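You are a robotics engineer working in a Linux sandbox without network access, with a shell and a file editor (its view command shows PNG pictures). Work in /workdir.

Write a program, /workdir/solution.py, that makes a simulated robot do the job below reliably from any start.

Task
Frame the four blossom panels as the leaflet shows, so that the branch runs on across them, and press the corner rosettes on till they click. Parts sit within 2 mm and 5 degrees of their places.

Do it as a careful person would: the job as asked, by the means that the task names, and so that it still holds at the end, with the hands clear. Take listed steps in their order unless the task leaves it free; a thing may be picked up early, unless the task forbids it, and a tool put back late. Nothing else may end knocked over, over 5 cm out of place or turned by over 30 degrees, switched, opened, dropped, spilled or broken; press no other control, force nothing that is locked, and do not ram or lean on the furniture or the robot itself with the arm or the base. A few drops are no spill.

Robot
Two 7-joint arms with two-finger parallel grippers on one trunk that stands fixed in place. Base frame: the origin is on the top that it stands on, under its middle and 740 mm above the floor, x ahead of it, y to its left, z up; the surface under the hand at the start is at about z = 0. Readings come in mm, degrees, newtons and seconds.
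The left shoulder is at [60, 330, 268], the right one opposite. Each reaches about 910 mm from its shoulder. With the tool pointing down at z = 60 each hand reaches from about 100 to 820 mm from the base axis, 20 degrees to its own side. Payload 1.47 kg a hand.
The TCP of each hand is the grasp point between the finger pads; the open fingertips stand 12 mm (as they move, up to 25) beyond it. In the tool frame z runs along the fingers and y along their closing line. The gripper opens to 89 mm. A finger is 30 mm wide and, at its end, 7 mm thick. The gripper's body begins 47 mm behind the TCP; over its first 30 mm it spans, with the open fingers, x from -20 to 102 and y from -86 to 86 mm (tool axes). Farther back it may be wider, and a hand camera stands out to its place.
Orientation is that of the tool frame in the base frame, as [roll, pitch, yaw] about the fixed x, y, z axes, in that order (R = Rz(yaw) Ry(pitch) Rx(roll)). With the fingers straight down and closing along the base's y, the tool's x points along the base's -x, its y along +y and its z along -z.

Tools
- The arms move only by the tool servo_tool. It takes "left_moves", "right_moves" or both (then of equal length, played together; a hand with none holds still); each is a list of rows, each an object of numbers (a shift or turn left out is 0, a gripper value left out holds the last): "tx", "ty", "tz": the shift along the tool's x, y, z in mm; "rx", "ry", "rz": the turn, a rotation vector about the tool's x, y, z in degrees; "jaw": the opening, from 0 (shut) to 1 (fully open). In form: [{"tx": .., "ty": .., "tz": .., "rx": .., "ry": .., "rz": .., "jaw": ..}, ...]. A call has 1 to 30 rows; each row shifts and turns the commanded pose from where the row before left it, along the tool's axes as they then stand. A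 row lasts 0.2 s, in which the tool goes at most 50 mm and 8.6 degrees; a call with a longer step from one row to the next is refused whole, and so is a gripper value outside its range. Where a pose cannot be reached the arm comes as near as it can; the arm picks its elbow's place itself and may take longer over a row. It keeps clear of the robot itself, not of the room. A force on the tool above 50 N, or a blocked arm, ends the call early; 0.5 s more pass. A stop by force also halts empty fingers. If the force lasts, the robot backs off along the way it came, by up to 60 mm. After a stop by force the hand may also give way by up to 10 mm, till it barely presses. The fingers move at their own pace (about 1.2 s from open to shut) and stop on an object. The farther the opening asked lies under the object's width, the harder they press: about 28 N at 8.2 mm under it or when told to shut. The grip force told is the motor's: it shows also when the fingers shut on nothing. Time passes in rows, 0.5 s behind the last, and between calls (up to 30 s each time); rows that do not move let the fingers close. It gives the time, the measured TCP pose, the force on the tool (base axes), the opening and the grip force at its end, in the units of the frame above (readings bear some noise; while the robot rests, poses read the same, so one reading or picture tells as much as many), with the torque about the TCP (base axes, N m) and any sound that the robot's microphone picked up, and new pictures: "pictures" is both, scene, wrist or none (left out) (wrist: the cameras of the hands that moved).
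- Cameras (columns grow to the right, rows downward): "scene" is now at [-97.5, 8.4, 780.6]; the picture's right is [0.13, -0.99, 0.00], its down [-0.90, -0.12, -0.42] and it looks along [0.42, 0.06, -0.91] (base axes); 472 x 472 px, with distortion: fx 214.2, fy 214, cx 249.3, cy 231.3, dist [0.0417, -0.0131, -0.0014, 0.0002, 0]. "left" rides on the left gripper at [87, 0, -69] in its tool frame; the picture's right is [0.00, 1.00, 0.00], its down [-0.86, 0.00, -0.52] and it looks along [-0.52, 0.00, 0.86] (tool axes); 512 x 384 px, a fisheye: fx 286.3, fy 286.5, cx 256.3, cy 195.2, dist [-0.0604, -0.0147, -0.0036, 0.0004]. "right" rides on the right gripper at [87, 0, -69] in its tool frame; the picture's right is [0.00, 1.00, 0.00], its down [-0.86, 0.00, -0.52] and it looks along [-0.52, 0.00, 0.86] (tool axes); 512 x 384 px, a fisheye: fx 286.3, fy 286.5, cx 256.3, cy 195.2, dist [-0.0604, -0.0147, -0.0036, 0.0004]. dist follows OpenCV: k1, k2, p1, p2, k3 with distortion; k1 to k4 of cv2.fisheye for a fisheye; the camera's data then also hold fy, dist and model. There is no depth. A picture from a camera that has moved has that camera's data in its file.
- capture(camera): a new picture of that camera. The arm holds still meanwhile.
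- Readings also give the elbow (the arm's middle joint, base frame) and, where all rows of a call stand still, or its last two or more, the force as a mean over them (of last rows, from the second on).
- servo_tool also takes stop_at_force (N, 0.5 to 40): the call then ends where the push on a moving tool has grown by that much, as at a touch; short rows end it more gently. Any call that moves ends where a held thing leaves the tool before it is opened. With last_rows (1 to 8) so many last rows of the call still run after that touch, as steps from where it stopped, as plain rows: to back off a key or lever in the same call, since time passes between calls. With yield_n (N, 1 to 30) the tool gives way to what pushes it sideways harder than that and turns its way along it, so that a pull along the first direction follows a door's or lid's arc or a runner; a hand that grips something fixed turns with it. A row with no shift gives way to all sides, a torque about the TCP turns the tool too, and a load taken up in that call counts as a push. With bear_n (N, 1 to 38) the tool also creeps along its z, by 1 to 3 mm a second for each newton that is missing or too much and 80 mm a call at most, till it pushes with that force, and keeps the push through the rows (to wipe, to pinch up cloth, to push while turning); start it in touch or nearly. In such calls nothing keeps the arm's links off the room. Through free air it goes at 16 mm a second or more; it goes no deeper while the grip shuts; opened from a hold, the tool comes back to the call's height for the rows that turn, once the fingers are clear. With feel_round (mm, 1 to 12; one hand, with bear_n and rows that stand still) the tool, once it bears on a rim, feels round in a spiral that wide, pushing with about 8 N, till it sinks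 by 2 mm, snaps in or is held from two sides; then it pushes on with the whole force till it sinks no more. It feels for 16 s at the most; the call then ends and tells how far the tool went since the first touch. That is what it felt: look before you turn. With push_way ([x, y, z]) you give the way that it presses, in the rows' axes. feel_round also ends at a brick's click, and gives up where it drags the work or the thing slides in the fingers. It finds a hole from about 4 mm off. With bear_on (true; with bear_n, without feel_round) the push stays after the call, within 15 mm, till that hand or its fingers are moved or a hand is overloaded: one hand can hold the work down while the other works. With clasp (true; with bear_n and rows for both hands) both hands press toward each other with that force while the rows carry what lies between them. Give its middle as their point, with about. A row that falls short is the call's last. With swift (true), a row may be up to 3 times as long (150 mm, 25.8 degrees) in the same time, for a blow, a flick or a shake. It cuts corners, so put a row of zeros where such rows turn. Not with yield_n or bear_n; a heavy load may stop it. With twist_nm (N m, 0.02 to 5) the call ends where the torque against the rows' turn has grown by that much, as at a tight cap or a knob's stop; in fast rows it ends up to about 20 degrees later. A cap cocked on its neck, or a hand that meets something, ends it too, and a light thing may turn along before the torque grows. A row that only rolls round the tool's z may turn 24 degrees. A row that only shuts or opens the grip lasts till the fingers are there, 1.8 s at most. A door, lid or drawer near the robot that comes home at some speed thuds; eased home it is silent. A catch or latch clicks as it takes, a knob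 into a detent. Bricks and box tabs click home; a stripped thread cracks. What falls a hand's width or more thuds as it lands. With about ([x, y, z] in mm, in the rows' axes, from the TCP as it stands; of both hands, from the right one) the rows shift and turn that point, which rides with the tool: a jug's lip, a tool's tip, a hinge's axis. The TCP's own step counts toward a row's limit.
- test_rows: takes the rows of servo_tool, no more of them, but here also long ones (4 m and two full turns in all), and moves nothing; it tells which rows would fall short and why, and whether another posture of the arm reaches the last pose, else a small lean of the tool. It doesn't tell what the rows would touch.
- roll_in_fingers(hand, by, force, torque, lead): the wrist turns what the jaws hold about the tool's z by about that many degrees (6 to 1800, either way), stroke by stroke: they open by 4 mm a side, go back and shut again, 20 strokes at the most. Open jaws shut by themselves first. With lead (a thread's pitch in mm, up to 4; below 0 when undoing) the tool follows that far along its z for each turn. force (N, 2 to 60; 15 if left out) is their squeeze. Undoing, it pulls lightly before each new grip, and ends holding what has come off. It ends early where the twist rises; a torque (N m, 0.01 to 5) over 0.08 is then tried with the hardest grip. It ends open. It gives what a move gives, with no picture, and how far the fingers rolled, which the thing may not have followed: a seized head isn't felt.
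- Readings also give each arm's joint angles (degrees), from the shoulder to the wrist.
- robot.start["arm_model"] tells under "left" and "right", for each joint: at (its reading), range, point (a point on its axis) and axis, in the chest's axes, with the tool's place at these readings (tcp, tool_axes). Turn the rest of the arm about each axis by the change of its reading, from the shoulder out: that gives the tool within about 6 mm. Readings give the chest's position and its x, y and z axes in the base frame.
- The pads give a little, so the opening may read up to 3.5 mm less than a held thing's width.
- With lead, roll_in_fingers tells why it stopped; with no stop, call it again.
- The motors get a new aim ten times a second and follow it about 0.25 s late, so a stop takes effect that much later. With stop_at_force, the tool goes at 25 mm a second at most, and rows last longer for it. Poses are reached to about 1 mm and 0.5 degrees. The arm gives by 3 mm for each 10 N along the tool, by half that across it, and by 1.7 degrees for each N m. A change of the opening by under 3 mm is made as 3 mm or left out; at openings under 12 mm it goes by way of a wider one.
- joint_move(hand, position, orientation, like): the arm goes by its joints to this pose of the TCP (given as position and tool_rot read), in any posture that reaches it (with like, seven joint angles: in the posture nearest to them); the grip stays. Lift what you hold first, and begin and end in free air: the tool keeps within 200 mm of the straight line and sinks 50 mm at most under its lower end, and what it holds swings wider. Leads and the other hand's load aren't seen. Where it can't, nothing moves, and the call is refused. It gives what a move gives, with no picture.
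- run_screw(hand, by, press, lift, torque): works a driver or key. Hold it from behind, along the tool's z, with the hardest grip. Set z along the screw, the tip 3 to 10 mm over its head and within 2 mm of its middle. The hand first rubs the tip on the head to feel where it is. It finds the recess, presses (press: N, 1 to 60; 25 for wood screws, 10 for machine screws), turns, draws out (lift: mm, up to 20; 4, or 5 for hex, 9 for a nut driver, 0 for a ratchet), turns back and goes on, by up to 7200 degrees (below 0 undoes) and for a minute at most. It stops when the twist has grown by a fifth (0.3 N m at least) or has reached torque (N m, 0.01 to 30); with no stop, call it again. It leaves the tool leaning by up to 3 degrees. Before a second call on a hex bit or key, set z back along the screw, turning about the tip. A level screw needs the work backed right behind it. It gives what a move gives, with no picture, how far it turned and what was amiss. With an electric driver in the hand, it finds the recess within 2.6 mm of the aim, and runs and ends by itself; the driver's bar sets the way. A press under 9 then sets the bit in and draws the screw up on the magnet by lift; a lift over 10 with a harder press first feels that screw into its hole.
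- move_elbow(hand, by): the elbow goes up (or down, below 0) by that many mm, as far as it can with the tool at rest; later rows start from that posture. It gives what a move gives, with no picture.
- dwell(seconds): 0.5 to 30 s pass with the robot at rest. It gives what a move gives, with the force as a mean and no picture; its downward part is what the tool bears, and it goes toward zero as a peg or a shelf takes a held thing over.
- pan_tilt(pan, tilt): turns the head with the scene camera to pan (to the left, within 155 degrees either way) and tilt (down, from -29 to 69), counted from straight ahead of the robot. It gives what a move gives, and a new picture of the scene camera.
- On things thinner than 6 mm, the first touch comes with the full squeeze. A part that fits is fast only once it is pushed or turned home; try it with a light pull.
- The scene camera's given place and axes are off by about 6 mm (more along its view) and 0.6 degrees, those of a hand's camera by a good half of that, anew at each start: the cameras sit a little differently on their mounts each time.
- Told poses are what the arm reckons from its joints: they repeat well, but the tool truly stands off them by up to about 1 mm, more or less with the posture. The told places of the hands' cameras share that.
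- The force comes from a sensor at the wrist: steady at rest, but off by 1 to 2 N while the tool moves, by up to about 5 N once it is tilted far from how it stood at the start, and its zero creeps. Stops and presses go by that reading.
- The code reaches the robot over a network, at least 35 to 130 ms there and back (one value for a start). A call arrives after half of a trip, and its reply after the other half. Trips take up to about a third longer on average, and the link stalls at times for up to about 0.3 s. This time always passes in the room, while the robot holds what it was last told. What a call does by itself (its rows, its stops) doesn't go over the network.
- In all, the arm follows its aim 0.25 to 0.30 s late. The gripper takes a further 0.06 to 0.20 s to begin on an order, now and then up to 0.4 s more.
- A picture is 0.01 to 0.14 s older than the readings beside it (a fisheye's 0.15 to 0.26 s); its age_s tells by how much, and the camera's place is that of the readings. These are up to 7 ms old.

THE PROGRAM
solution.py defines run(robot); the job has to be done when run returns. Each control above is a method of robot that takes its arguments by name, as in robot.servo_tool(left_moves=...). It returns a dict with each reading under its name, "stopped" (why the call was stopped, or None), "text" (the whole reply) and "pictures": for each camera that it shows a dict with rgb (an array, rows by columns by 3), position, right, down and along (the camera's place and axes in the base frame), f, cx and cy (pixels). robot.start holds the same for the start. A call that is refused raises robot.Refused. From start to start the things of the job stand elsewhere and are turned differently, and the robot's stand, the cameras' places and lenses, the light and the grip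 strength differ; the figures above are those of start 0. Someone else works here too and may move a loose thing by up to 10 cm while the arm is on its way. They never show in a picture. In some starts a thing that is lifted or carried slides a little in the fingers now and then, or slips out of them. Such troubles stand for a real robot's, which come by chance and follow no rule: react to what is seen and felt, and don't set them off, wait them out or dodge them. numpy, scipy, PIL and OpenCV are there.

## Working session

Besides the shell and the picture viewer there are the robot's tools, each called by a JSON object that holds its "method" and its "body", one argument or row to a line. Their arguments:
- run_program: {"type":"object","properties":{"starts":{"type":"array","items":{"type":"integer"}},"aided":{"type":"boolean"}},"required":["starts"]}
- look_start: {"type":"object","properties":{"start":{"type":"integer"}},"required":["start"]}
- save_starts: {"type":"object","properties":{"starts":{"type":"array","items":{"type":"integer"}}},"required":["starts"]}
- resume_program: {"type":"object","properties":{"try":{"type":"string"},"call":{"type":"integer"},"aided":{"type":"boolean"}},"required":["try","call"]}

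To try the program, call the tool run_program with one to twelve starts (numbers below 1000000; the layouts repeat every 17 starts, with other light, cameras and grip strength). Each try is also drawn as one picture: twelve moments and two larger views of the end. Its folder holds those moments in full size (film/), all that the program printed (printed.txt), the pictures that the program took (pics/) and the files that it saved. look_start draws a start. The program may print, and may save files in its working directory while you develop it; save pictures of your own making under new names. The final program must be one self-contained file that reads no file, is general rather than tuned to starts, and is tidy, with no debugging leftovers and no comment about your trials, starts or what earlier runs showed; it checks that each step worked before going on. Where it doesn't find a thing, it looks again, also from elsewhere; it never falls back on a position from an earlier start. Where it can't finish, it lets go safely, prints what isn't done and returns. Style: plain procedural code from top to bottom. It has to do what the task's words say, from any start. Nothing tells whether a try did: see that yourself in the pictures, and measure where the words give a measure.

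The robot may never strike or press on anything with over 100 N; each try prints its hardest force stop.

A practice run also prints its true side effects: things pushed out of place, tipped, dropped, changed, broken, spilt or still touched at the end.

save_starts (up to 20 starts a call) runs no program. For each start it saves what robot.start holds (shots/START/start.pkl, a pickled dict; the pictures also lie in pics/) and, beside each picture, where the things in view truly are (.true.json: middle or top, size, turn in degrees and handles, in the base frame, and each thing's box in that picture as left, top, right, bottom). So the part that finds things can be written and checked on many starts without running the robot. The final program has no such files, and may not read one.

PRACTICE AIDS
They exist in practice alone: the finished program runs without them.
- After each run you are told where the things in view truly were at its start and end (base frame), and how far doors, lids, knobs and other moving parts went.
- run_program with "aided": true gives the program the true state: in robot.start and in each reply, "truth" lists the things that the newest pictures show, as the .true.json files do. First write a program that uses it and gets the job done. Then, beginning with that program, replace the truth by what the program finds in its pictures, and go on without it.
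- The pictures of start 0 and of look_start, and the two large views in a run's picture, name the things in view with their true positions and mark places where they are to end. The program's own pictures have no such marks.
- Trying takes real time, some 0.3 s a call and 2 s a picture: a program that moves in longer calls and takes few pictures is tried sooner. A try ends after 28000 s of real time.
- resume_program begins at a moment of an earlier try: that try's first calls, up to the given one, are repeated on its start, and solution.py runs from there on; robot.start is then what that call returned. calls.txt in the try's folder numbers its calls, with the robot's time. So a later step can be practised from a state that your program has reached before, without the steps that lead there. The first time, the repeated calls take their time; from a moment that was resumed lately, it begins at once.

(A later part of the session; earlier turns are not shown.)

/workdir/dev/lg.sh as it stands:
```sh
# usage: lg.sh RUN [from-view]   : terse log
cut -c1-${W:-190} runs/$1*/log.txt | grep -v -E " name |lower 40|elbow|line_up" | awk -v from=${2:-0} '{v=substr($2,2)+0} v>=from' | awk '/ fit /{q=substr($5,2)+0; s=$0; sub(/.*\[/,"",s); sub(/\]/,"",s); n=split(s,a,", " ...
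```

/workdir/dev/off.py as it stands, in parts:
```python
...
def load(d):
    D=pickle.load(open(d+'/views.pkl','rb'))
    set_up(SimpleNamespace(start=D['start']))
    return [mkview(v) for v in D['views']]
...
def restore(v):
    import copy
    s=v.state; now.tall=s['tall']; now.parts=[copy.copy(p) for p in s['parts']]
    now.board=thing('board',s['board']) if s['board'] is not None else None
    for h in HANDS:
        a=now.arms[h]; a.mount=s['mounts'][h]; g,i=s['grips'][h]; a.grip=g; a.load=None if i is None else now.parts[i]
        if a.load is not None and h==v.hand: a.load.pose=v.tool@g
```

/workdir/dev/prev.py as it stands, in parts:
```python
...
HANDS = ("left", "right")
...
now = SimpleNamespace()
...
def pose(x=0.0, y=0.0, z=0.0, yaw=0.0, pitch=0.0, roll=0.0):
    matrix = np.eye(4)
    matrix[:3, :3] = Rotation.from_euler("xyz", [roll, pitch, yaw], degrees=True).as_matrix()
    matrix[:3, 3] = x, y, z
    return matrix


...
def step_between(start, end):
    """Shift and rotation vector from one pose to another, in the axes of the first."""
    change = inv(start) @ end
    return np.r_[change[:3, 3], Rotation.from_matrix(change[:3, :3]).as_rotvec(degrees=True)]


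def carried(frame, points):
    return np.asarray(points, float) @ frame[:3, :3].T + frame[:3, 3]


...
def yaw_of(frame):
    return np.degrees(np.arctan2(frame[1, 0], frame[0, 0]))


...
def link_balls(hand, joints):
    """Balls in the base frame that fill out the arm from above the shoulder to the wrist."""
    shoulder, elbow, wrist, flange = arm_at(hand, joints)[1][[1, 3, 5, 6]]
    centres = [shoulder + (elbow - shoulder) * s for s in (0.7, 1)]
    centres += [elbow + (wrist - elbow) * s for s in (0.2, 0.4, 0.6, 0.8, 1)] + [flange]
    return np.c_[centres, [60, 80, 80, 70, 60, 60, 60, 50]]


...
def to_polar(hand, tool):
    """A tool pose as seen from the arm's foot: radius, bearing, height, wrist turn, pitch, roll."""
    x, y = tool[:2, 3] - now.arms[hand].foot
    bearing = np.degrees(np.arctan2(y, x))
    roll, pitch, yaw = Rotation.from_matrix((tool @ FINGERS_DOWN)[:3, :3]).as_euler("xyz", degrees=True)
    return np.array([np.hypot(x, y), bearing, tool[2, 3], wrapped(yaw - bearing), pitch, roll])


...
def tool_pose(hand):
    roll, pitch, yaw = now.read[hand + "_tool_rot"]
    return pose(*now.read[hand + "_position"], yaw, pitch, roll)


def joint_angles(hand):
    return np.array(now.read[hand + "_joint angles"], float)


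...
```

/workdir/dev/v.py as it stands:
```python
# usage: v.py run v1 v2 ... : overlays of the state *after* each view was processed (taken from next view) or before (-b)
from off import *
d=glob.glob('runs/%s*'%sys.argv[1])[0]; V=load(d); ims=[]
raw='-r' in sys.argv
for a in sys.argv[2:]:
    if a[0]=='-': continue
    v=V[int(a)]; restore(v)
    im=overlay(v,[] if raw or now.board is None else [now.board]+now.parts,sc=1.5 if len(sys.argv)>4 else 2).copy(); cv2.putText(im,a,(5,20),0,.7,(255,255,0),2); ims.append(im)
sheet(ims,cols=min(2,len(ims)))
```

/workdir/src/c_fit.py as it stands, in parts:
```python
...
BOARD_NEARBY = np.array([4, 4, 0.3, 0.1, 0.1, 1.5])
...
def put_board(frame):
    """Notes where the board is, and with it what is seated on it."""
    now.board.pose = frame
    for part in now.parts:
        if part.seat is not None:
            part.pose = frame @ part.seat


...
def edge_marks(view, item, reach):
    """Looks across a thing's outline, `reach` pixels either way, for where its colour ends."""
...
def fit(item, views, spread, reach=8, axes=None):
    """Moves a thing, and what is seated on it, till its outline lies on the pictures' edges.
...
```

View /workdir/dev/a.png

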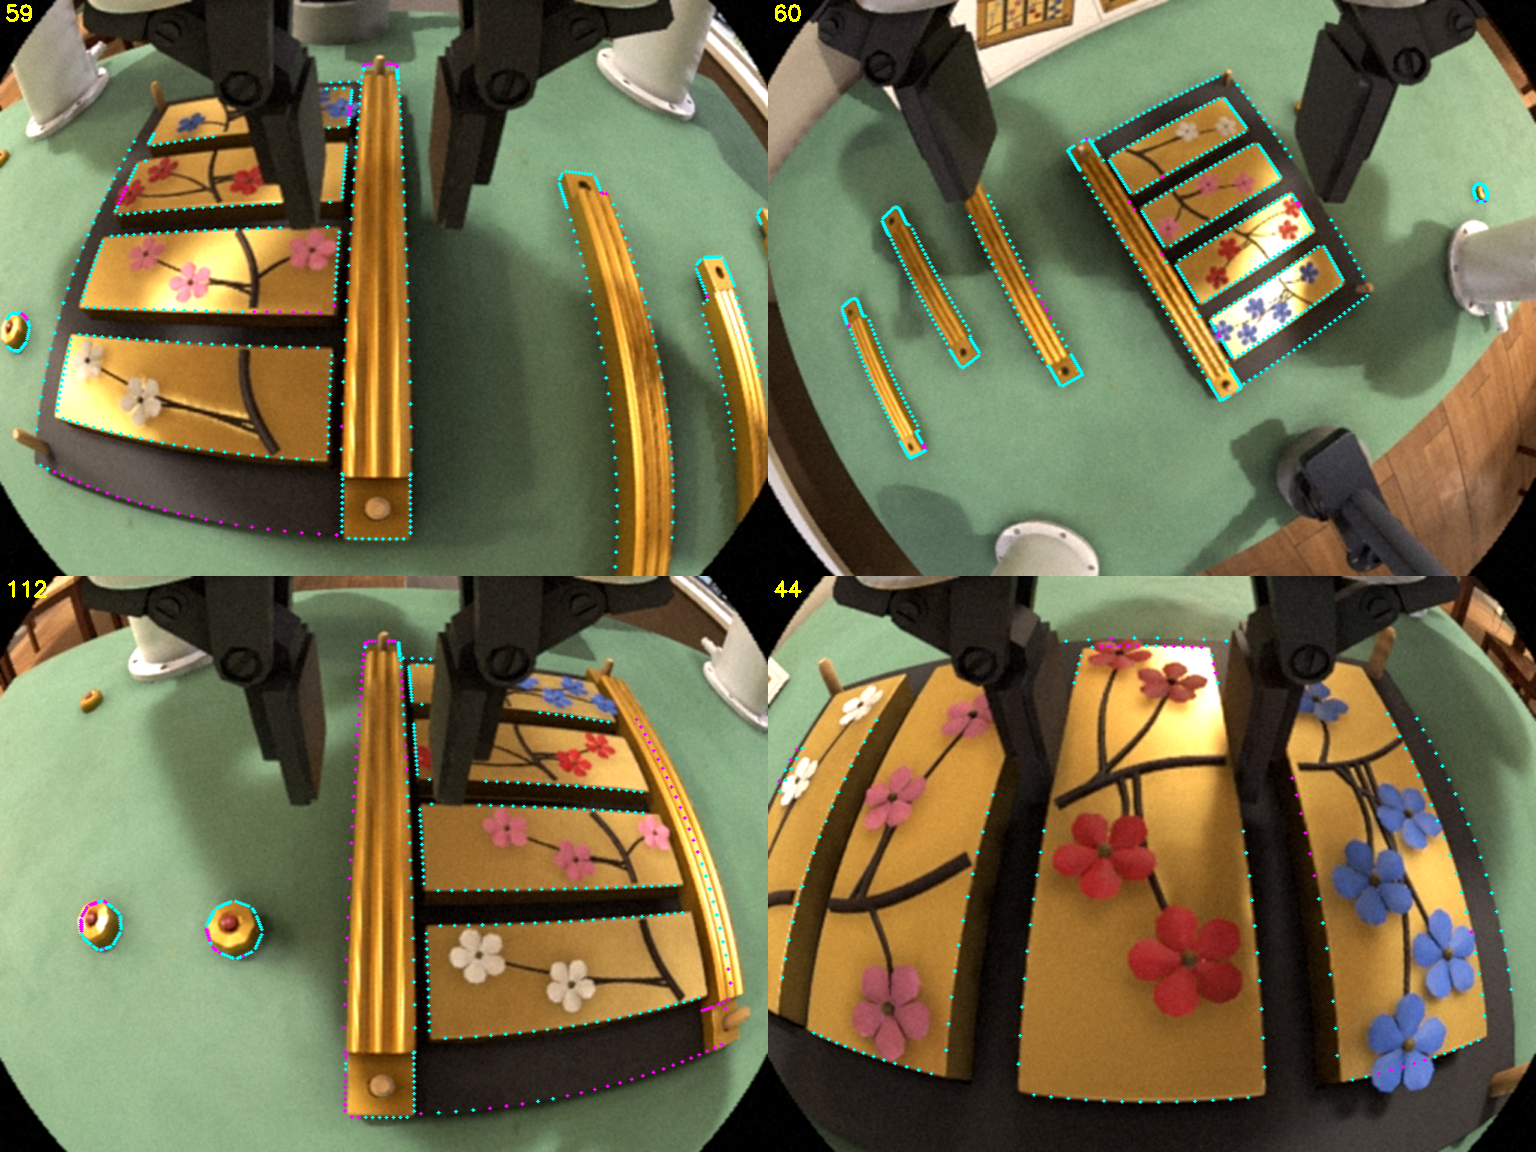

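```bash
cd /workdir && sh dev/lg.sh 017_start103 | grep -v -E "TEST|no travel" | cut -c1-200 | uniq -f2 | head -50; echo ======; sh dev/lg.sh 017_start105 | grep -E "TROUBLE|!!|DONE|parts|q0\.[0-4]" | cut -c1-200 | uniq -f2 | head -70
```

```text
  128 v15 mounts 16 [[-1.03, 2.65, -2.48, 0.05, 0.46, 0.13], [1.53, -4.01, -4.65, 0.15, 0.1, 0.03]]
  128 v15 parts [('long', 301.0, 346.0, 0.0, 7), ('long', 247.0, 442.0, 0.0, -13), ('red', 435.0, -52.0, 0.0, 175), ('white', 440.0, -141.0, 0.0, 173), ('pink', 237.0, -83.0, 0.0, 29), ('blu
  128 v15 PLAN red [435.0, -52.0] ('direct', 0.9, 'left', 'gap', 61, 'shift', 18.0, 'pick', [522.0, -47.0, 30.0, 41.0, 0.0], 'put', [357.0, -36.0, 39.0, -144.0, 0.0])
  166 v19   lower 8.5 True [348.2, 118.8, 39.0] F [-0.3, 0.3, 0.9] 
  167 v20   off_seat red [0.6, 0.6] [0.0, -0.3, 0.5, -0.1, -0.1, -0.2]
  170 v21   off_seat red [0.4, 1.0] [0.1, -0.2, 0.5, 0.3, -0.3, -0.2]
  170 v21 DONE red
  170 v21 PLAN pink [237.0, -83.0] ('direct', 0.4, 'left', 'gap', 61, 'shift', 18.0, 'pick', [451.0, -69.0, 30.0, 98.0, -0.0], 'put', [293.0, -31.0, 39.0, 31.0, 0.0])
  184 v22    fit pink q0.00 [0.0, 0.0, 0.0, 0.0, 0.0, 0.0]
  184 v22 TROUBLE the panel is not where it was
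  244 v32 parts [('long', 301.0, 346.0, -0.0, 7), ('long', 247.0, 442.0, 0.0, -13), ('white', 440.0, -141.0, 0.0, 173), ('pink', 165.0, -108.0, 0.0, 30), ('blue', 256.0, -215.0, -0.0, -4), (
  256 v32 PLAN blue [256.0, -215.0] ('direct', 0.6, 'left', 'gap', 61, 'shift', 18.0, 'pick', [572.0, -72.0, 30.0, 68.0, -0.0], 'put', [371.0, -47.0, 39.0, 47.0, 0.0])
  298 v36   lower 8.5 True [311.9, 56.8, 40.6] F [-0.5, -0.1, 0.9] 
  299 v37   off_seat blue [0.3, 0.9] [0.2, -0.2, 0.8, 0.0, -0.1, -0.1]
  302 v38   off_seat blue [0.2, 1.1] [-0.0, -0.0, 0.7, 0.1, -0.3, -0.1]
  302 v38 DONE blue
  302 v38 PLAN pink [165.0, -108.0] ('direct', 0.5, 'left', 'gap', 61, 'shift', 18.0, 'pick', [456.0, -79.0, 30.0, 108.0, -0.0], 'put', [293.0, -31.0, 39.0, 31.0, 0.0])
  333 v42   lower 8.5 True [313.1, 181.0, 38.2] F [-0.2, 0.4, 0.3] 
  334 v43   off_seat pink [0.6, 0.6] [0.6, 0.4, 0.4, 0.0, -0.2, 0.0]
  337 v44   off_seat pink [0.6, 0.6] [0.3, 0.4, 0.2, -0.1, -0.3, 0.2]
  337 v44 DONE pink
  345 v44 PLAN white [440.0, -141.0] ('direct', 1.3, 'right', 'gap', 61, 'shift', 18.0, 'pick', [410.0, 28.0, 30.0, -35.0, 0.0], 'put', [641.0, 63.0, 40.0, 117.0, 0.0])
  378 v46   !! right stopped in row 24 (right hand): the held thing left the tool; the commanded pose is now the measured one None
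  378 v46 TROUBLE stopped in row 24 (right hand): the held thing left the tool; the commanded pose is now the measured one
  435 v56 parts [('long', 301.0, 346.0, 1.0, 7), ('long', 247.0, 442.0, -0.0, -13), ('short', 373.0, 597.0, -0.0, -12), ('short', 308.0, 531.0, -0.0, 2), ('rosette', 124.0, 36.0, -0.0, -105)
  435 v56 TROUBLE no panel found that a hand can take
  500 v66 parts [('long', 301.0, 346.0, 1.0, 7), ('long', 247.0, 442.0, 0.0, -13), ('short', 374.0, 597.0, 1.0, -12), ('short', 308.0, 531.0, 0.0, 2), ('rosette', 123.0, 34.0, -0.0, -78), ('
  500 v66 TROUBLE no panel found that a hand can take
  562 v76 parts [('long', 301.0, 346.0, 0.0, 7), ('long', 247.0, 442.0, 0.0, -13), ('white', 327.0, 251.0, -0.0, 0), ('short', 373.0, 597.0, 1.0, -12), ('short', 308.0, 530.0, -0.0, 2), ('ro
  562 v76 PLAN white [327.0, 251.0] None
  562 v76 TROUBLE no panel found that a hand can take
  628 v86 parts [('long', 301.0, 346.0, 1.0, 7), ('long', 247.0, 442.0, -0.0, -13), ('short', 373.0, 597.0, 0.0, -12), ('short', 308.0, 530.0, 0.0, 2), ('rosette', 124.0, 34.0, -0.0, -77), (
  628 v86 TROUBLE no panel found that a hand can take
  638 v86 END cpu 44 {'panel': 3, 'long': 0, 'short': 0, 'rosette': 0}
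======
  122 v15 parts [('long', 341.0, 179.0, -0.0, -3), ('long', 297.0, 255.0, 0.0, 8), ('red', 425.0, -218.0, 1.0, 177), ('white', 477.0, -486.0, 0.0, -21), ('pink', 248.0, -225.0, 1.0, 28), ('b
  165 v21 DONE red
  200 v27 DONE pink
  247 v33 DONE white
  291 v39 DONE blue
  328 v45 DONE long
  359 v48    fit board q0.04 [-0.0, -0.1, -0.1, -0.0, 0.0, -0.2]
  359 v48 TROUBLE the board is not where it was
  428 v58 parts [('long', 336.0, 181.0, 0.0, -30), ('short', 385.0, 463.0, 1.0, -17), ('short', 394.0, 349.0, 1.0, 9), ('rosette', 600.0, -228.0, 0.0, -78), ('rosette', 408.0, -291.0, 0.0, -
  460 v61    fit board q0.12 [-0.6, 0.5, -0.2, -0.0, 0.0, 0.1]
  460 v61 TROUBLE the board is not where it was
  524 v71 parts [('long', 336.0, 179.0, 0.0, -30), ('short', 385.0, 464.0, 0.0, -18), ('short', 394.0, 350.0, 0.0, 9), ('rosette', 408.0, -291.0, -0.0, -94), ('rosette', 349.0, -346.0, -0.0,
  574 v77 DONE long
  624 v83 DONE short
  727 v94   !! right None snap
  728 v94 DONE rosette
  785 v99   !! left None snap
  786 v99 DONE rosette
  844 v105   !! right None snap
  845 v105 DONE rosette
  870 v109    fit rosette q0.00 [-0.0, -0.0, 0.0, 0.0, 0.0, -0.0]
  870 v109    fit rosette q0.00 [-0.0, 0.0, 0.0, 0.0, 0.0, -0.0]
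  870 v109 TROUBLE the rosette does not sit in the fingers as it should
  932 v119 parts [('rosette', 440.0, 110.0, 1.0, -98)]
  984 v125   !! left None snap
  985 v125 DONE rosette
```

```bash
cd /workdir && sh dev/lg.sh 017_start102 83 | grep -v -E "TEST|no travel" | cut -c1-260 | uniq -f2 | tail -60
```

```text
  574 v83    fit rosette q1.00 [0.5, 0.6, 0.2, -0.0, 0.0, -7.9]
  574 v83    fit rosette q0.98 [0.1, 0.5, 0.2, 0.0, 0.0, 18.8]
  574 v83 PLAN rosette [269.0, -314.0] ('direct', 1.0, 'left', 'gap', 39, 'shift', 0.0, 'pick', [677.0, -72.0, 28.0, -10.0, 0.0], 'put', [484.0, -54.0, 60.0, -16.0, -0.0])
  578 v84    fit rosette q1.00 [0.2, -0.3, 0.3, -0.0, 0.0, -14.8]
  578 v84    fit rosette q1.00 [0.3, -0.1, 0.3, 0.0, 0.0, 13.5]
  592 v86    fit rosette q0.00 [-0.0, -0.0, -0.0, 0.0, 0.0, -0.0]
  592 v86    fit rosette q0.00 [-0.0, -0.0, 0.0, 0.0, 0.0, -0.0]
  592 v86 TROUBLE the rosette does not sit in the fingers as it should
  600 v86   lower 29.0 True [339.5, -119.0, 27.1] F [0.3, 0.2, 0.7] 
  660 v96 parts [('rosette', 341.0, -120.0, -0.0, -105), ('rosette', 332.0, -226.0, 0.0, -90), ('rosette', 159.0, -207.0, 0.0, -84), ('rosette', 62.0, -173.0, 0.0, -86)]
  660 v96 PLAN rosette [332.0, -226.0] ('direct', 0.2, 'right', 'gap', 39, 'shift', 0.0, 'pick', [291.0, 21.0, 28.0, -21.0, 0.0], 'put', [392.0, 43.0, 59.0, 21.0, -0.0])
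  680 v97    fit rosette q1.00 [-1.0, -0.6, 0.4, -0.0, 0.0, -16.3]
  680 v97    fit rosette q1.00 [-0.5, -1.0, 0.4, -0.0, 0.0, 13.5]
  699 v100   lower 10.0 False [345.8, -60.3, 60.7] F [0.4, -1.3, 6.2] 
  700 v101   off_seat rosette [1.0, 3.7] [0.9, 0.5, 3.7, 0.1, 0.0, -0.2]
  712 v101   !! right stopped in row 18 (right hand): the force on the tool changed by as much as was asked; the commanded pose now lies on the row's line, as far along as the tool got snap
  712 v101   lower 26.0 True [347.0, -58.9, 71.4] F [-0.5, -1.3, 2.7] snap
  713 v101   press (np.float64(47.15758983240096), 'snap')
  713 v101 DONE rosette
  724 v101 PLAN rosette [341.0, -120.0] ('direct', 0.5, 'left', 'gap', 39, 'shift', 0.0, 'pick', [530.0, -58.0, 27.0, -2.0, -0.0], 'put', [396.0, -74.0, 59.0, 3.0, 0.0])
  742 v102    fit rosette q1.00 [-0.8, -1.6, 0.3, -0.0, 0.0, 2.4]
  742 v102    fit rosette q1.00 [-1.1, -1.2, 0.3, -0.0, 0.0, -11.4]
  742 v102    fit rosette q1.00 [-0.5, -1.8, 0.2, -0.0, 0.0, 15.7]
  755 v103   !! left stopped in row 4 (left hand): the held thing left the tool; the commanded pose is now the measured one None
  755 v103 TROUBLE stopped in row 4 (left hand): the held thing left the tool; the commanded pose is now the measured one
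  812 v113 parts [('rosette', 63.0, -173.0, 0.0, -83), ('rosette', 345.0, -97.0, 0.0, -75), ('rosette', 158.0, -206.0, 0.0, -100)]
  820 v113 PLAN rosette [158.0, -206.0] ('direct', 6.5, 'right', 'gap', 39, 'shift', 2.0, 'pick', [159.0, 51.0, 32.0, 119.0, -30.0], 'put', [558.0, 77.0, 64.0, -13.0, -30.0])
  842 v114    fit rosette q1.00 [-2.5, 2.6, -0.3, 0.0, -0.0, 12.5]
  842 v114    fit rosette q1.00 [-1.7, 3.1, -0.3, 0.0, -0.0, -2.2]
  842 v114    fit rosette q1.00 [-3.1, 1.8, -0.3, 0.0, 0.0, -16.8]
  852 v114 PLAN rosette [161.0, -204.0] ('direct', 6.5, 'right', 'gap', 39, 'shift', 2.0, 'pick', [163.0, 51.0, 31.0, 132.0, -30.0], 'put', [558.0, 77.0, 64.0, -13.0, -30.0])
  872 v115    fit rosette q1.00 [-0.1, -0.5, -0.3, 0.0, -0.0, -4.1]
  872 v115    fit rosette q1.00 [-0.2, -0.4, -0.3, 0.0, -0.0, -17.5]
  872 v115    fit rosette q1.00 [0.0, -0.5, -0.3, 0.0, -0.0, 11.1]
  888 v117    fit rosette q0.92 [0.2, 3.4, -1.2, 0.3, -0.0, -0.0]
  896 v118   lower 10.0 True [186.0, 219.2, 69.6] F [0.1, 0.0, 1.2] 
  896 v119   off_seat rosette [0.2, 3.6] [-0.2, -0.1, 3.6, 0.0, -0.0, -0.2]
  939 v119   lower 26.0 False [190.9, 219.5, 74.3] F [-2.3, -8.2, 28.1] 
  940 v119   press (np.float64(50.19859267316501), '')
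  964 v119   lower 26.0 False [190.2, 218.6, 73.9] F [-2.5, -12.4, 29.6] 
  965 v119   press (np.float64(49.79859267316502), '')
  965 v119 DONE rosette
  965 v119 PLAN rosette [345.0, -97.0] None
  965 v119 PLAN rosette [63.0, -173.0] None
  965 v119 TROUBLE no rosette found that a hand can take
 1034 v123    fit rosette q1.00 [0.9, 1.8, -0.0, 0.0, 0.0, 2.9]
 1034 v123    fit rosette q1.00 [1.5, 1.4, 0.0, 0.0, 0.0, 3.9]
 1034 v123    fit rosette q1.00 [0.5, 2.0, -0.0, 0.0, 0.0, -6.9]
 1034 v123    fit rosette q1.00 [0.8, -2.4, -0.1, 0.0, 0.0, -11.0]
 1034 v123    fit rosette q1.00 [0.2, -2.5, -0.1, 0.0, 0.0, 8.8]
 1034 v123    fit rosette q1.00 [1.5, -2.0, -0.1, -0.0, 0.0, -5.8]
 1034 v123 parts [('rosette', 342.0, -96.0, 0.0, -71), ('rosette', 63.0, -171.0, -0.0, -101)]
 1034 v123 PLAN rosette [342.0, -96.0] None
 1067 v123 PLAN rosette [63.0, -171.0] None
 1067 v123 TROUBLE no rosette found that a hand can take
 1123 v126 parts [('rosette', 210.0, -80.0, 0.0, -90), ('rosette', 180.0, -80.0, 0.0, -90)]
 1123 v126 PLAN rosette [180.0, -80.0] None
 1123 v126 PLAN rosette [210.0, -80.0] None
 1123 v126 TROUBLE no rosette found that a hand can take
 1134 v126 END cpu 311 {'panel': 4, 'long': 2, 'short': 2, 'rosette': 2}
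```

```bash
cd /workdir && python3 dev/v.py 017_start105 48 61 109 108 && cp dev/a.png dev/b.png && python3 dev/v.py 017_start102 85 86 118 119; sh dev/lg.sh 017_start102 119 | grep -E "TEST|no travel" | cut -c1-330 | uniq -f2 | head -12
```

```text
  902 v119   TEST ['right_moves'] 5 right hand would fall short: row 2, 3, 4 (row 2: the arm would meet the other arm; short by 1.0 mm and 5.0 degrees; no clear posture reaches the last pose
  902 v119   no travel right [560.0, 77.0, 96.0, -12.0, 0.0, -0.0]
  903 v119   TEST ['right_moves'] 5 right hand would fall short: row 2, 3, 4 (row 2: the arm would meet the other arm; short by 1.0 mm and 6.0 degrees; no clear posture reaches the last pose
  903 v119   no travel right [560.0, 77.0, 96.0, -17.0, 0.0, -0.0]
  904 v119   TEST ['right_moves'] 6 right hand would fall short: row 3, 4, 5 (row 3: the arm would meet the other arm; short by 1.0 mm and 7.0 degrees; no clear posture reaches the last pose
  904 v119   no travel right [560.0, 77.0, 96.0, 13.0, 0.0, -0.0]
  905 v119   TEST ['right_moves'] 7 right hand would fall short: row 2, 3, 4, 5, 6 (row 2: the arm would meet the other arm; short by 0.0 mm and 6.0 degrees; no clear posture reaches the las
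  905 v119   no travel right [560.0, 77.0, 96.0, -47.0, 0.0, -0.0]
  906 v119   no travel right [560.0, 77.0, 96.0, 43.0, 0.0, -0.0]
  907 v119   TEST ['right_moves'] 10 right hand would fall short: row 2, 3, 4, 5, 6, 7, 8, 9 (row 2: the arm would meet the other arm; short by 0.0 mm and 5.0 degrees; no clear posture reach
  907 v119   no travel right [560.0, 77.0, 96.0, -77.0, 0.0, -0.0]
  908 v119   no travel right [560.0, 77.0, 96.0, 73.0, 0.0, -0.0]
```

View /workdir/dev/b.png

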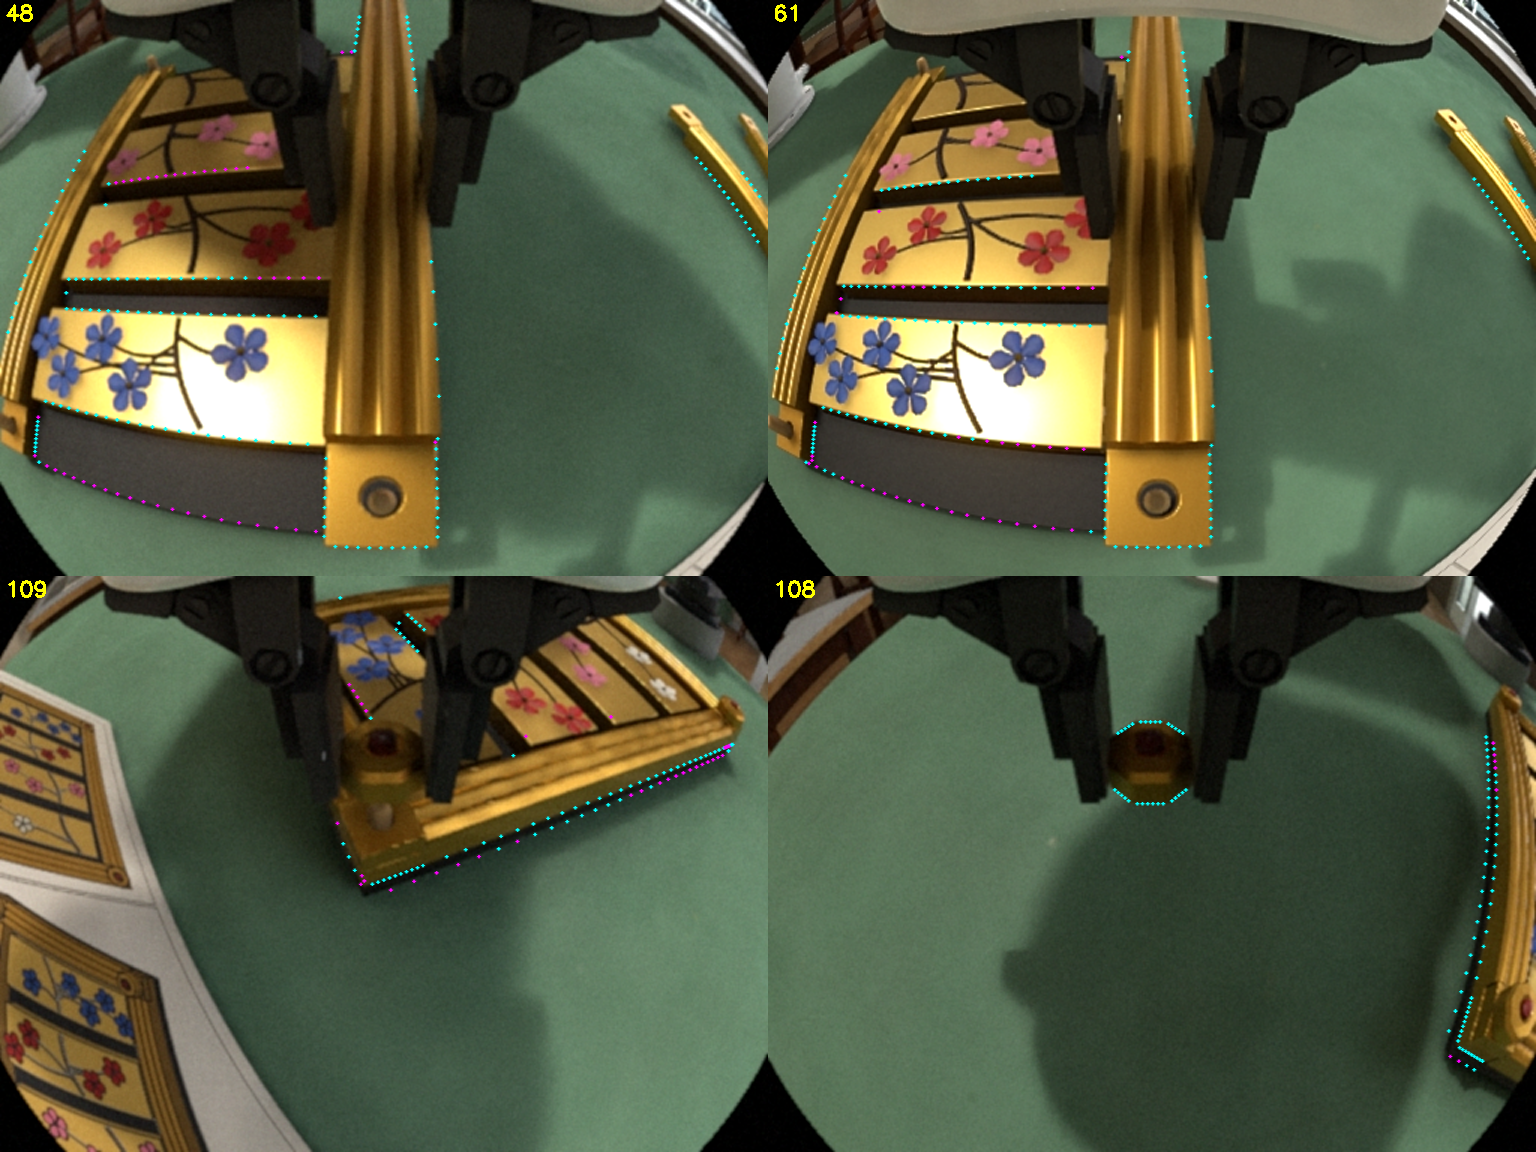

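View /workdir/dev/a.png

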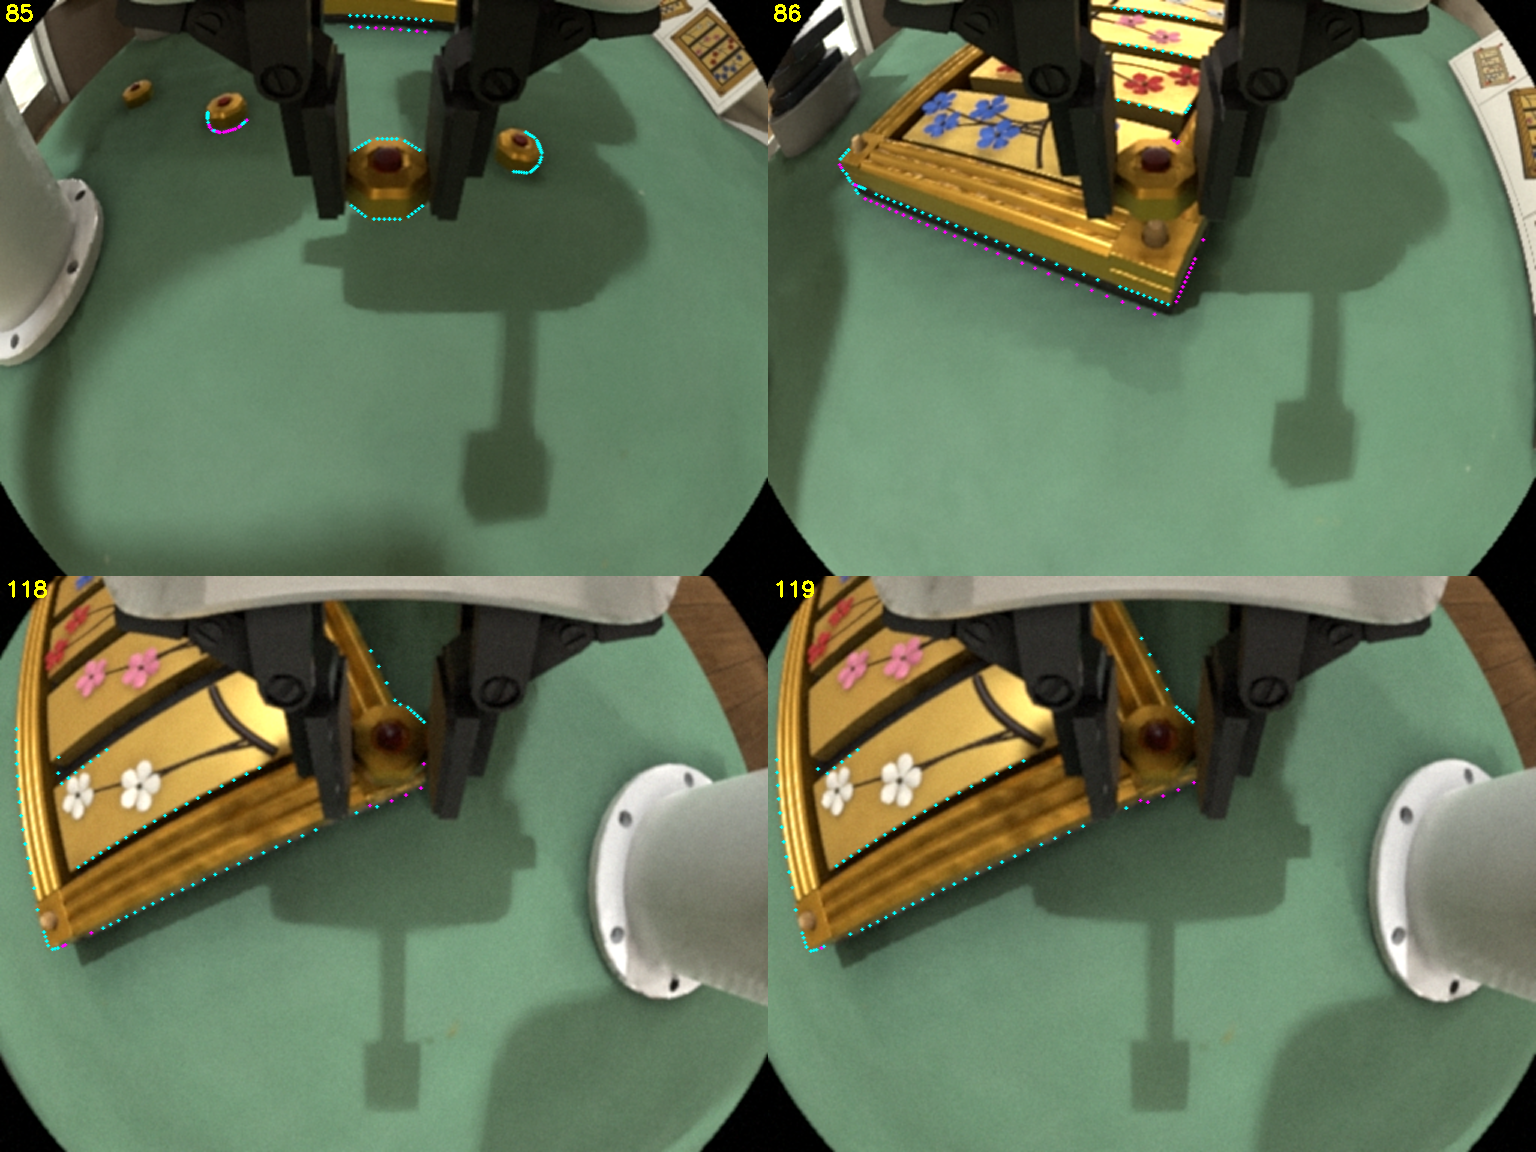

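```bash
cd /workdir && cat > dev/t.py <<'E'
from off import *
V=load('runs/017_start102')
for i in (118,119,120,123):
    v=V[i]; now.read=v.read
    print(i,v.clock)
    for h in HANDS:
        print(' ',h,joint_angles(h),to_polar(h,tool_pose(h)), '\n',link_balls(h,joint_angles(h))[:,:3].round().tolist())
E
python3 dev/t.py; grep -h "TEST" runs/017_start10*/log.txt | sed -E 's/.*\(row [0-9]+: ([^;]*);.*/\1/' | sort | uniq -c; for r in 102 103 105 106; do echo $r; grep -E "TEST|no travel" runs/017_start$r/log.txt | awk '{print $2,$3,$4}' | sort -V | uniq -c | tr '\n' ';' | tr -s ' '; echo; done; grep -E "TEST|no travel" runs/017_start102/log.txt | awk '$2=="v120"||$2=="v83"||$2=="v82"' | cut -c1-300 | head -8; sed -n 1,3p runs/017_start102/calls.txt; cat dev/truth.py
```

```text
118 890.7
  left [-68.  -41.4  -1.4 135.3  -0.9  86.    0.9] [269.56  70.   330.1   -0.1   -0.2   -0.  ] 
 [[19.0, 230.0, 446.0], [1.0, 187.0, 523.0], [25.0, 252.0, 533.0], [50.0, 317.0, 544.0], [75.0, 382.0, 555.0], [99.0, 447.0, 566.0], [124.0, 512.0, 576.0], [151.0, 583.0, 480.0]]
  right [113.   24.5 -29.5 130.4  34.3   0.  -10.1] [563.19  77.25  79.2  -12.65 -30.1    0.1 ] 
 [[32.0, -218.0, 441.0], [20.0, -170.0, 516.0], [34.0, -125.0, 464.0], [48.0, -80.0, 411.0], [63.0, -35.0, 359.0], [77.0, 10.0, 307.0], [91.0, 55.0, 255.0], [152.0, 151.0, 209.0]]
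119 896.4
  left [-68.  -41.4  -1.4 135.3  -0.9  86.    0.9] [269.46  69.99 330.2   -0.09  -0.2   -0.  ] 
 [[19.0, 230.0, 446.0], [1.0, 187.0, 523.0], [25.0, 252.0, 533.0], [50.0, 317.0, 544.0], [75.0, 382.0, 555.0], [99.0, 447.0, 566.0], [124.0, 512.0, 576.0], [151.0, 583.0, 480.0]]
  right [109.6  25.5 -25.9 130.1  35.1  -1.5 -11.2] [563.51  77.06  69.6  -12.46 -30.1    0.1 ] 
 [[35.0, -213.0, 439.0], [25.0, -163.0, 512.0], [38.0, -119.0, 459.0], [51.0, -76.0, 406.0], [65.0, -32.0, 352.0], [78.0, 12.0, 299.0], [91.0, 56.0, 246.0], [153.0, 151.0, 199.0]]
120 1010.2
  left [ -36.4  -18.3   68.2  104.1   41.3   97.1 -119.4] [435.47 -58.15 349.4  -89.95 -27.9   -0.1 ] 
 [[39.0, 272.0, 467.0], [30.0, 247.0, 552.0], [89.0, 210.0, 559.0], [148.0, 172.0, 566.0], [207.0, 135.0, 572.0], [266.0, 97.0, 579.0], [325.0, 60.0, 585.0], [349.0, -3.0, 482.0]]
  right [  70.3   26.6    3.5  101.     9.7   55.8 -112.1] [560.59  76.63 111.1  103.27 -10.     0.1 ] 
 [[100.0, -212.0, 435.0], [117.0, -161.0, 507.0], [134.0, -100.0, 477.0], [152.0, -39.0, 448.0], [169.0, 23.0, 418.0], [186.0, 84.0, 389.0], [204.0, 145.0, 359.0], [215.0, 216.0, 258.0]]
123 1033.8
  left [ -75.7   -5.7  -19.8  109.    25.4   84.  -107.8] [435.41  82.03 330.1  -90.13 -28.    -0.1 ] 
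 [[51.0, 347.0, 476.0], [48.0, 354.0, 564.0], [41.0, 424.0, 563.0], [34.0, 494.0, 562.0], [28.0, 564.0, 561.0], [21.0, 633.0, 560.0], [15.0, 703.0, 559.0], [50.0, 771.0, 462.0]]
  right [  70.3   26.6    3.5  101.     9.7   55.8 -112.1] [560.61  76.62 111.   103.28 -10.     0.1 ] 
 [[100.0, -212.0, 435.0], [117.0, -161.0, 507.0], [134.0, -100.0, 477.0], [152.0, -39.0, 448.0], [169.0, 23.0, 418.0], [186.0, 84.0, 389.0], [204.0, 145.0, 359.0], [215.0, 216.0, 258.0]]
    101 the arm would meet the other arm
102
 25 v49 TEST ['right_moves']; 25 v49 no travel; 1 v65 no travel; 18 v101 TEST ['right_moves']; 9 v113 TEST ['left_moves']; 11 v114 TEST ['left_moves']; 29 v119 TEST ['right_moves']; 368 v119 no travel; 2 v120 no travel; 1 v123 TEST ['left_moves']; 324 v123 no travel; 5 v126 no travel;
103
 1 v8 no travel; 1 v30 no travel; 1 v31 no travel; 1 v50 no travel; 1 v65 no travel; 1 v69 no travel; 1 v70 no travel; 1 v85 no travel;
105

106
 8 v21 TEST ['left_moves']; 1 v68 no travel; 1 v126 no travel;
 1015 v120   no travel left [436.0, -23.0, 330.0, -90.0, -28.0, -0.0]
 1019 v120   no travel left [270.0, -23.0, 330.0, -90.0, -28.0, -0.0]
1 0.1 s test_rows
2 1.0 s servo_tool
3 7.6 s servo_tool
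import json,glob,re
def truth(s):
    out={}
    for f in ('scene','left','right'):
        t=json.load(open(f'/workdir/shots/{s%17}/pics/000_{f}.true.json'))
        for th in t['things']:
            out[(th['name'],tuple(th['centre']))]=th
    return list(out.values())
def short(n):
    return {'frame back board':'board','long gilt moulding':'long','short gilt moulding':'short','corner rosette':'rosette'}.get(n,n.split()[0])
if __name__=='__main__':
    for s in range(17):
        print(s,' '.join('%s(%d,%d,%d)'%(short(t['name'])[:5],t['centre'][0],t['centre'][1],t['yaw']) for t in truth(s)))
```

```bash
cd /workdir && cat dev/sim.py dev/all.sh build.sh; python3 - <<'E'
import json
t=json.load(open('/workdir/shots/0/pics/000_left.true.json'))
print([k for k in t]); print(t['things'][:3])
E
```

```text
"""kinematic stand-in for planner tests: no vision, no contact"""
from off import *
import copy
def jit(s): return pickle.load(open(f'/workdir/shots/{s%17}/start.pkl','rb'))
class Fake:
    Refused=RuntimeError
    def __init__(s,st): s.start=st; s.q={h:np.array(st[h+'_joint angles'],float) for h in HANDS}; s.gap={h:89. for h in HANDS}; s.t=0; s.aim={}; s.bad=0
    def reply(s):
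        r=dict(stopped=None,text='',clock=s.t,heard='snap'); r['chest position']=s.start['chest position']
        for h in HANDS:
            T=s.aim.get(h,now.arms[h].aim); r[h+'_position']=T[:3,3].copy(); r[h+'_tool_rot']=Rotation.from_matrix(T[:3,:3]).as_euler('xyz',degrees=True)
            r[h+'_joint angles']=s.q[h]; r[h+'_finger_gap']=s.gap[h]; r[h+'_ft_force']=[0,0,0]
        return r
    def servo_tool(s,**k):
        h=[h for h in HANDS if h+'_moves' in k][0]; T=s.aim.get(h,now.arms[h].aim)
        for r in k[h+'_moves']:
            T=T@from_step(np.array([r.get(n,0.) for n in ('tx','ty','tz','rx','ry','rz')])); s.t+=.2
            tr=joints_along(h,s.q[h],[T])
            if tr is None: s.bad+=1; LOG.append(("bad",h,s.q[h].round(),0,to_polar(h,T).round(),[0],"bad")) if s.bad==1 else 0
            else: s.q[h]=tr[0]
            if 'jaw' in r: s.gap[h]=r['jaw']*89 if r['jaw']>0 or not s.closing else s.closing
        s.aim[h]=T; s.t+=.5
        return s.reply()
    def test_rows(s,**k): return dict(text='ok')
    def joint_move(s,hand,position,orientation,like):
        s.q[hand]=np.array(like); return s.reply()
    def move_elbow(s,hand,by):
        T=s.aim.get(hand,now.arms[hand].aim); q=s.q[hand]
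        for i in range(120):
            tool,pts,ax=arm_at(hand,q); J=np.c_[np.cross(ax,tool[:3,3]-pts)/300,ax]; n=np.linalg.svd(J.T)[2][-1]
            rise=np.cross(ax[:3],pts[3]-pts[:3])[:,2]@n[:3]
            if abs(rise)<3: break
            tr=joints_along(hand,q+n*np.clip(rise/4,-3,3),[T])
            if tr is None: break
            q=tr[0]
        s.q[hand]=q
        return s.reply()
def setup(s,rng=None):
    st=jit(s); R=Fake(st); R.closing=0; set_up(R)
    things=[]
    for t in truth(s):
        n,c,yaw=true_pose(t)
        kind='panel' if n in BLOSSOMS else n
        things.append(thing(kind,pose(c[0],c[1],0,yaw),n))
    now.board=[t for t in things if t.kind=='board'][0]
    if now.board.pose[:3,1]@now.table[:3,1]<0: now.board.pose=now.board.pose@pose(yaw=180)
    now.leaflet=leaflet_solid([t for t in things if t.kind=='leaflet'][0].pose); now.tall=np.vstack([now.tall,now.leaflet])
    now.parts=[t for t in things if t.kind in COUNT]
    return R
LOG=[]
def patch():
    S.look=lambda h: SimpleNamespace(hand=h,tool=tool_pose(h),gap=finger_gap(h))
    S.fit=lambda *a,**k: 1.0
    S.fit_loose=lambda *a,**k: 1.0
    S.name_panel=lambda *a: 1.0
    S.find_board=S.find_parts=S.calibrate=lambda *a: None
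    tk=S.take
    def take(part,plan):
        now.robot.closing=SIZE[part.kind][1]
        a,b=to_polar(plan.hand,part.pose@plan.grasp),to_polar(plan.hand,plan.target@plan.grasp)
        LOG.append((part.name,part.pose[:2,3].round(),plan.hand,plan.gap,a[:5].round(),b[:5].round(),'relay' if plan.target[2,3]<5 else ''))
        if len(LOG)>30: raise KeyError('loop')
        r=tk(part,plan); now.robot.closing=0
        if not r: LOG[-1]=LOG[-1][:-1]+(LOG[-1][-1]+" REDO "+str(joint_angles(plan.hand).round()),)
        return r
    S.take=take
    pr=S.press; S.press=lambda p,f:(p[2],pr(p,f)[1])
    S.off_seat=lambda *a:(0,0)
if __name__=='__main__':
    patch()
    for s in map(int,sys.argv[1:]):
        R=setup(s); LOG.clear(); t=time.time(); msg=''
        try:
            for h in HANDS: rise_to(h,330)
            nv=len(survey(0)),len(board_views())
            for kind,count in COUNT.items():
                while len(seated(kind))<count: advance(kind)
        except (Trouble,KeyError) as e: msg='FAIL %r'%e
        print(s,nv,'cpu %.0f sim %.0f bad %d'%(time.time()-t,R.t,R.bad),msg)
        for l in LOG[:8 if 'loop' in msg else 30] + (LOG[-2:] if 'loop' in msg else []):
            if l[-1] or abs(l[4][4])>5 or max(l[4][0],l[5][0])>640: print('    ',*l)
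(python3 dev/sim.py 0 1 2 3 4 5 6 7 8 > /tmp/a.txt 2>&1 &  python3 dev/sim.py 9 10 11 12 13 14 15 16 > /tmp/b.txt 2>&1; wait); cat /tmp/a.txt /tmp/b.txt
#!/bin/sh
cd /workdir
cat src/a_base.py src/b_cam.py src/c_fit.py src/d_arm.py src/e_plan.py src/f_job.py > solution.py
[ "$1" = final ] || cat src/z_dev.py >> solution.py
python3 -c "import ast;ast.parse(open('solution.py').read())"
['time_s', 'things']
[{'name': 'frame back board', 'centre': [266.0, 78.0, 20.0], 'size': [292.0, 200.0, 40.0], 'yaw': -93.0, 'tilt': 0, 'foot_top_z': [0.0, 40.0], 'box': [13, -86, 358, 108]}, {'name': 'white blossom panel', 'centre': [507.0, -244.0, 9.0], 'size': [46.0, 140.0, 19.0], 'yaw': -65.0, 'tilt': 0, 'foot_top_z': [0.0, 19.0], 'box': [2, 130, 56, 217]}, {'name': 'pink blossom panel', 'centre': [294.0, -148.0, 9.0], 'size': [46.0, 140.0, 19.0], 'yaw': -101.0, 'tilt': 0, 'foot_top_z': [0.0, 19.0], 'box': [0, -21, 91, 109]}]
```

```bash
cd /workdir && cat > dev/t.py <<'E'
from off import *
ims=[]
for run,i in (('105',48),('105',61),('106',59),('106',112)):
    V=load('runs/017_start'+run); v=V[i]; restore(v)
    put_board(pose(*now.board.pose[:2,3],yaw=yaw_of(now.board.pose)))
    for k in range(2):
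        m=edge_marks(v,now.board,3); loc=carried(inv(now.board.pose),m.points)
        e=abs(loc[:,0])>145
        print(run,i,'end z',set(loc[e,2].round()),'found',m.found[e].mean(),'shift',m.shift[e].round(1)[::2], 'other',m.shift[~e].round(1)[::3])
        p=now.board.pose; print(fit(now.board,[v],BOARD_NEARBY,6),step_between(p,now.board.pose))
E
python3 dev/t.py
```

```text
105 48 end z {np.float64(12.0)} found 0.6521739130434783 shift [-0.5  2.8  2.5  2.8  2.8  2.8  3.   3.2  2.8  3.2  2.8 -2.8] other []
0.043478260869565216 [-0.   -0.13 -0.13 -0.03  0.02 -0.15]
105 48 end z {np.float64(12.0)} found 0.5652173913043478 shift [-0.4  3.2  2.7  3.   2.8  2.8  3.   3.   2.8  3.   2.5 -2.5] other []
0.043478260869565216 [-0.04 -0.13 -0.1  -0.03  0.01  0.02]
105 61 end z {np.float64(12.0)} found 1.0 shift [-1.7 -1.1  1.8  1.8  2.   1.8  1.5  1.8  1.5  1.8  1.2] other []
0.125 [-0.61  0.38 -0.16 -0.01  0.01  0.12]
105 61 end z {np.float64(12.0)} found 0.8636363636363636 shift [-1.   2.5  2.2  2.5  2.8  2.5  2.5  2.8  2.8  2.5  2.2] other []
0.16666666666666666 [-0.05 -0.24 -0.13 -0.01  0.01  0.  ]
106 59 end z {np.float64(12.0)} found 0.4482758620689655 shift [0.  0.1 0.7 3.  3.5 3.5 3.5 3.2 3.8 3.2 3.  3.2 2.8 2.2 2.2] other [ 0.2  0.  -0.1  0.   0.3  0.   0.1 -0. ]
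0.7903225806451613 [-0.55 -0.22  0.49  0.04  0.   -0.  ]
106 59 end z {np.float64(12.0)} found 0.8620689655172413 shift [-0.  -0.   0.2  2.4  2.8  2.8  2.8  2.5  3.   2.5  2.2  2.5  2.   1.3  1.3] other [ 0.  -0.2 -0.3 -0.2  0.  -0.2 -0.1 -0.3]
0.8064516129032258 [-0.12 -0.04  0.23  0.02  0.02  0.01]
106 112 end z {np.float64(12.0)} found 0.9310344827586207 shift [ 0.5 -2.   1.4  0.   3.5  2.2  0.2  2.   2.5  2.   2.2  2.2  1.8  3.5  1.5] other [0.4]
0.8518518518518519 [-0.1  -0.06  0.31 -0.01 -0.03  0.03]
106 112 end z {np.float64(12.0)} found 0.9310344827586207 shift [ 0.1  0.   1.2 -0.2  3.2  2.  -0.8  2.   2.2  1.8  2.   2.2  1.8  3.1  1.4] other [0.1]
0.9012345679012346 [-0.08  0.01  0.19 -0.01 -0.02 -0.  ]
```

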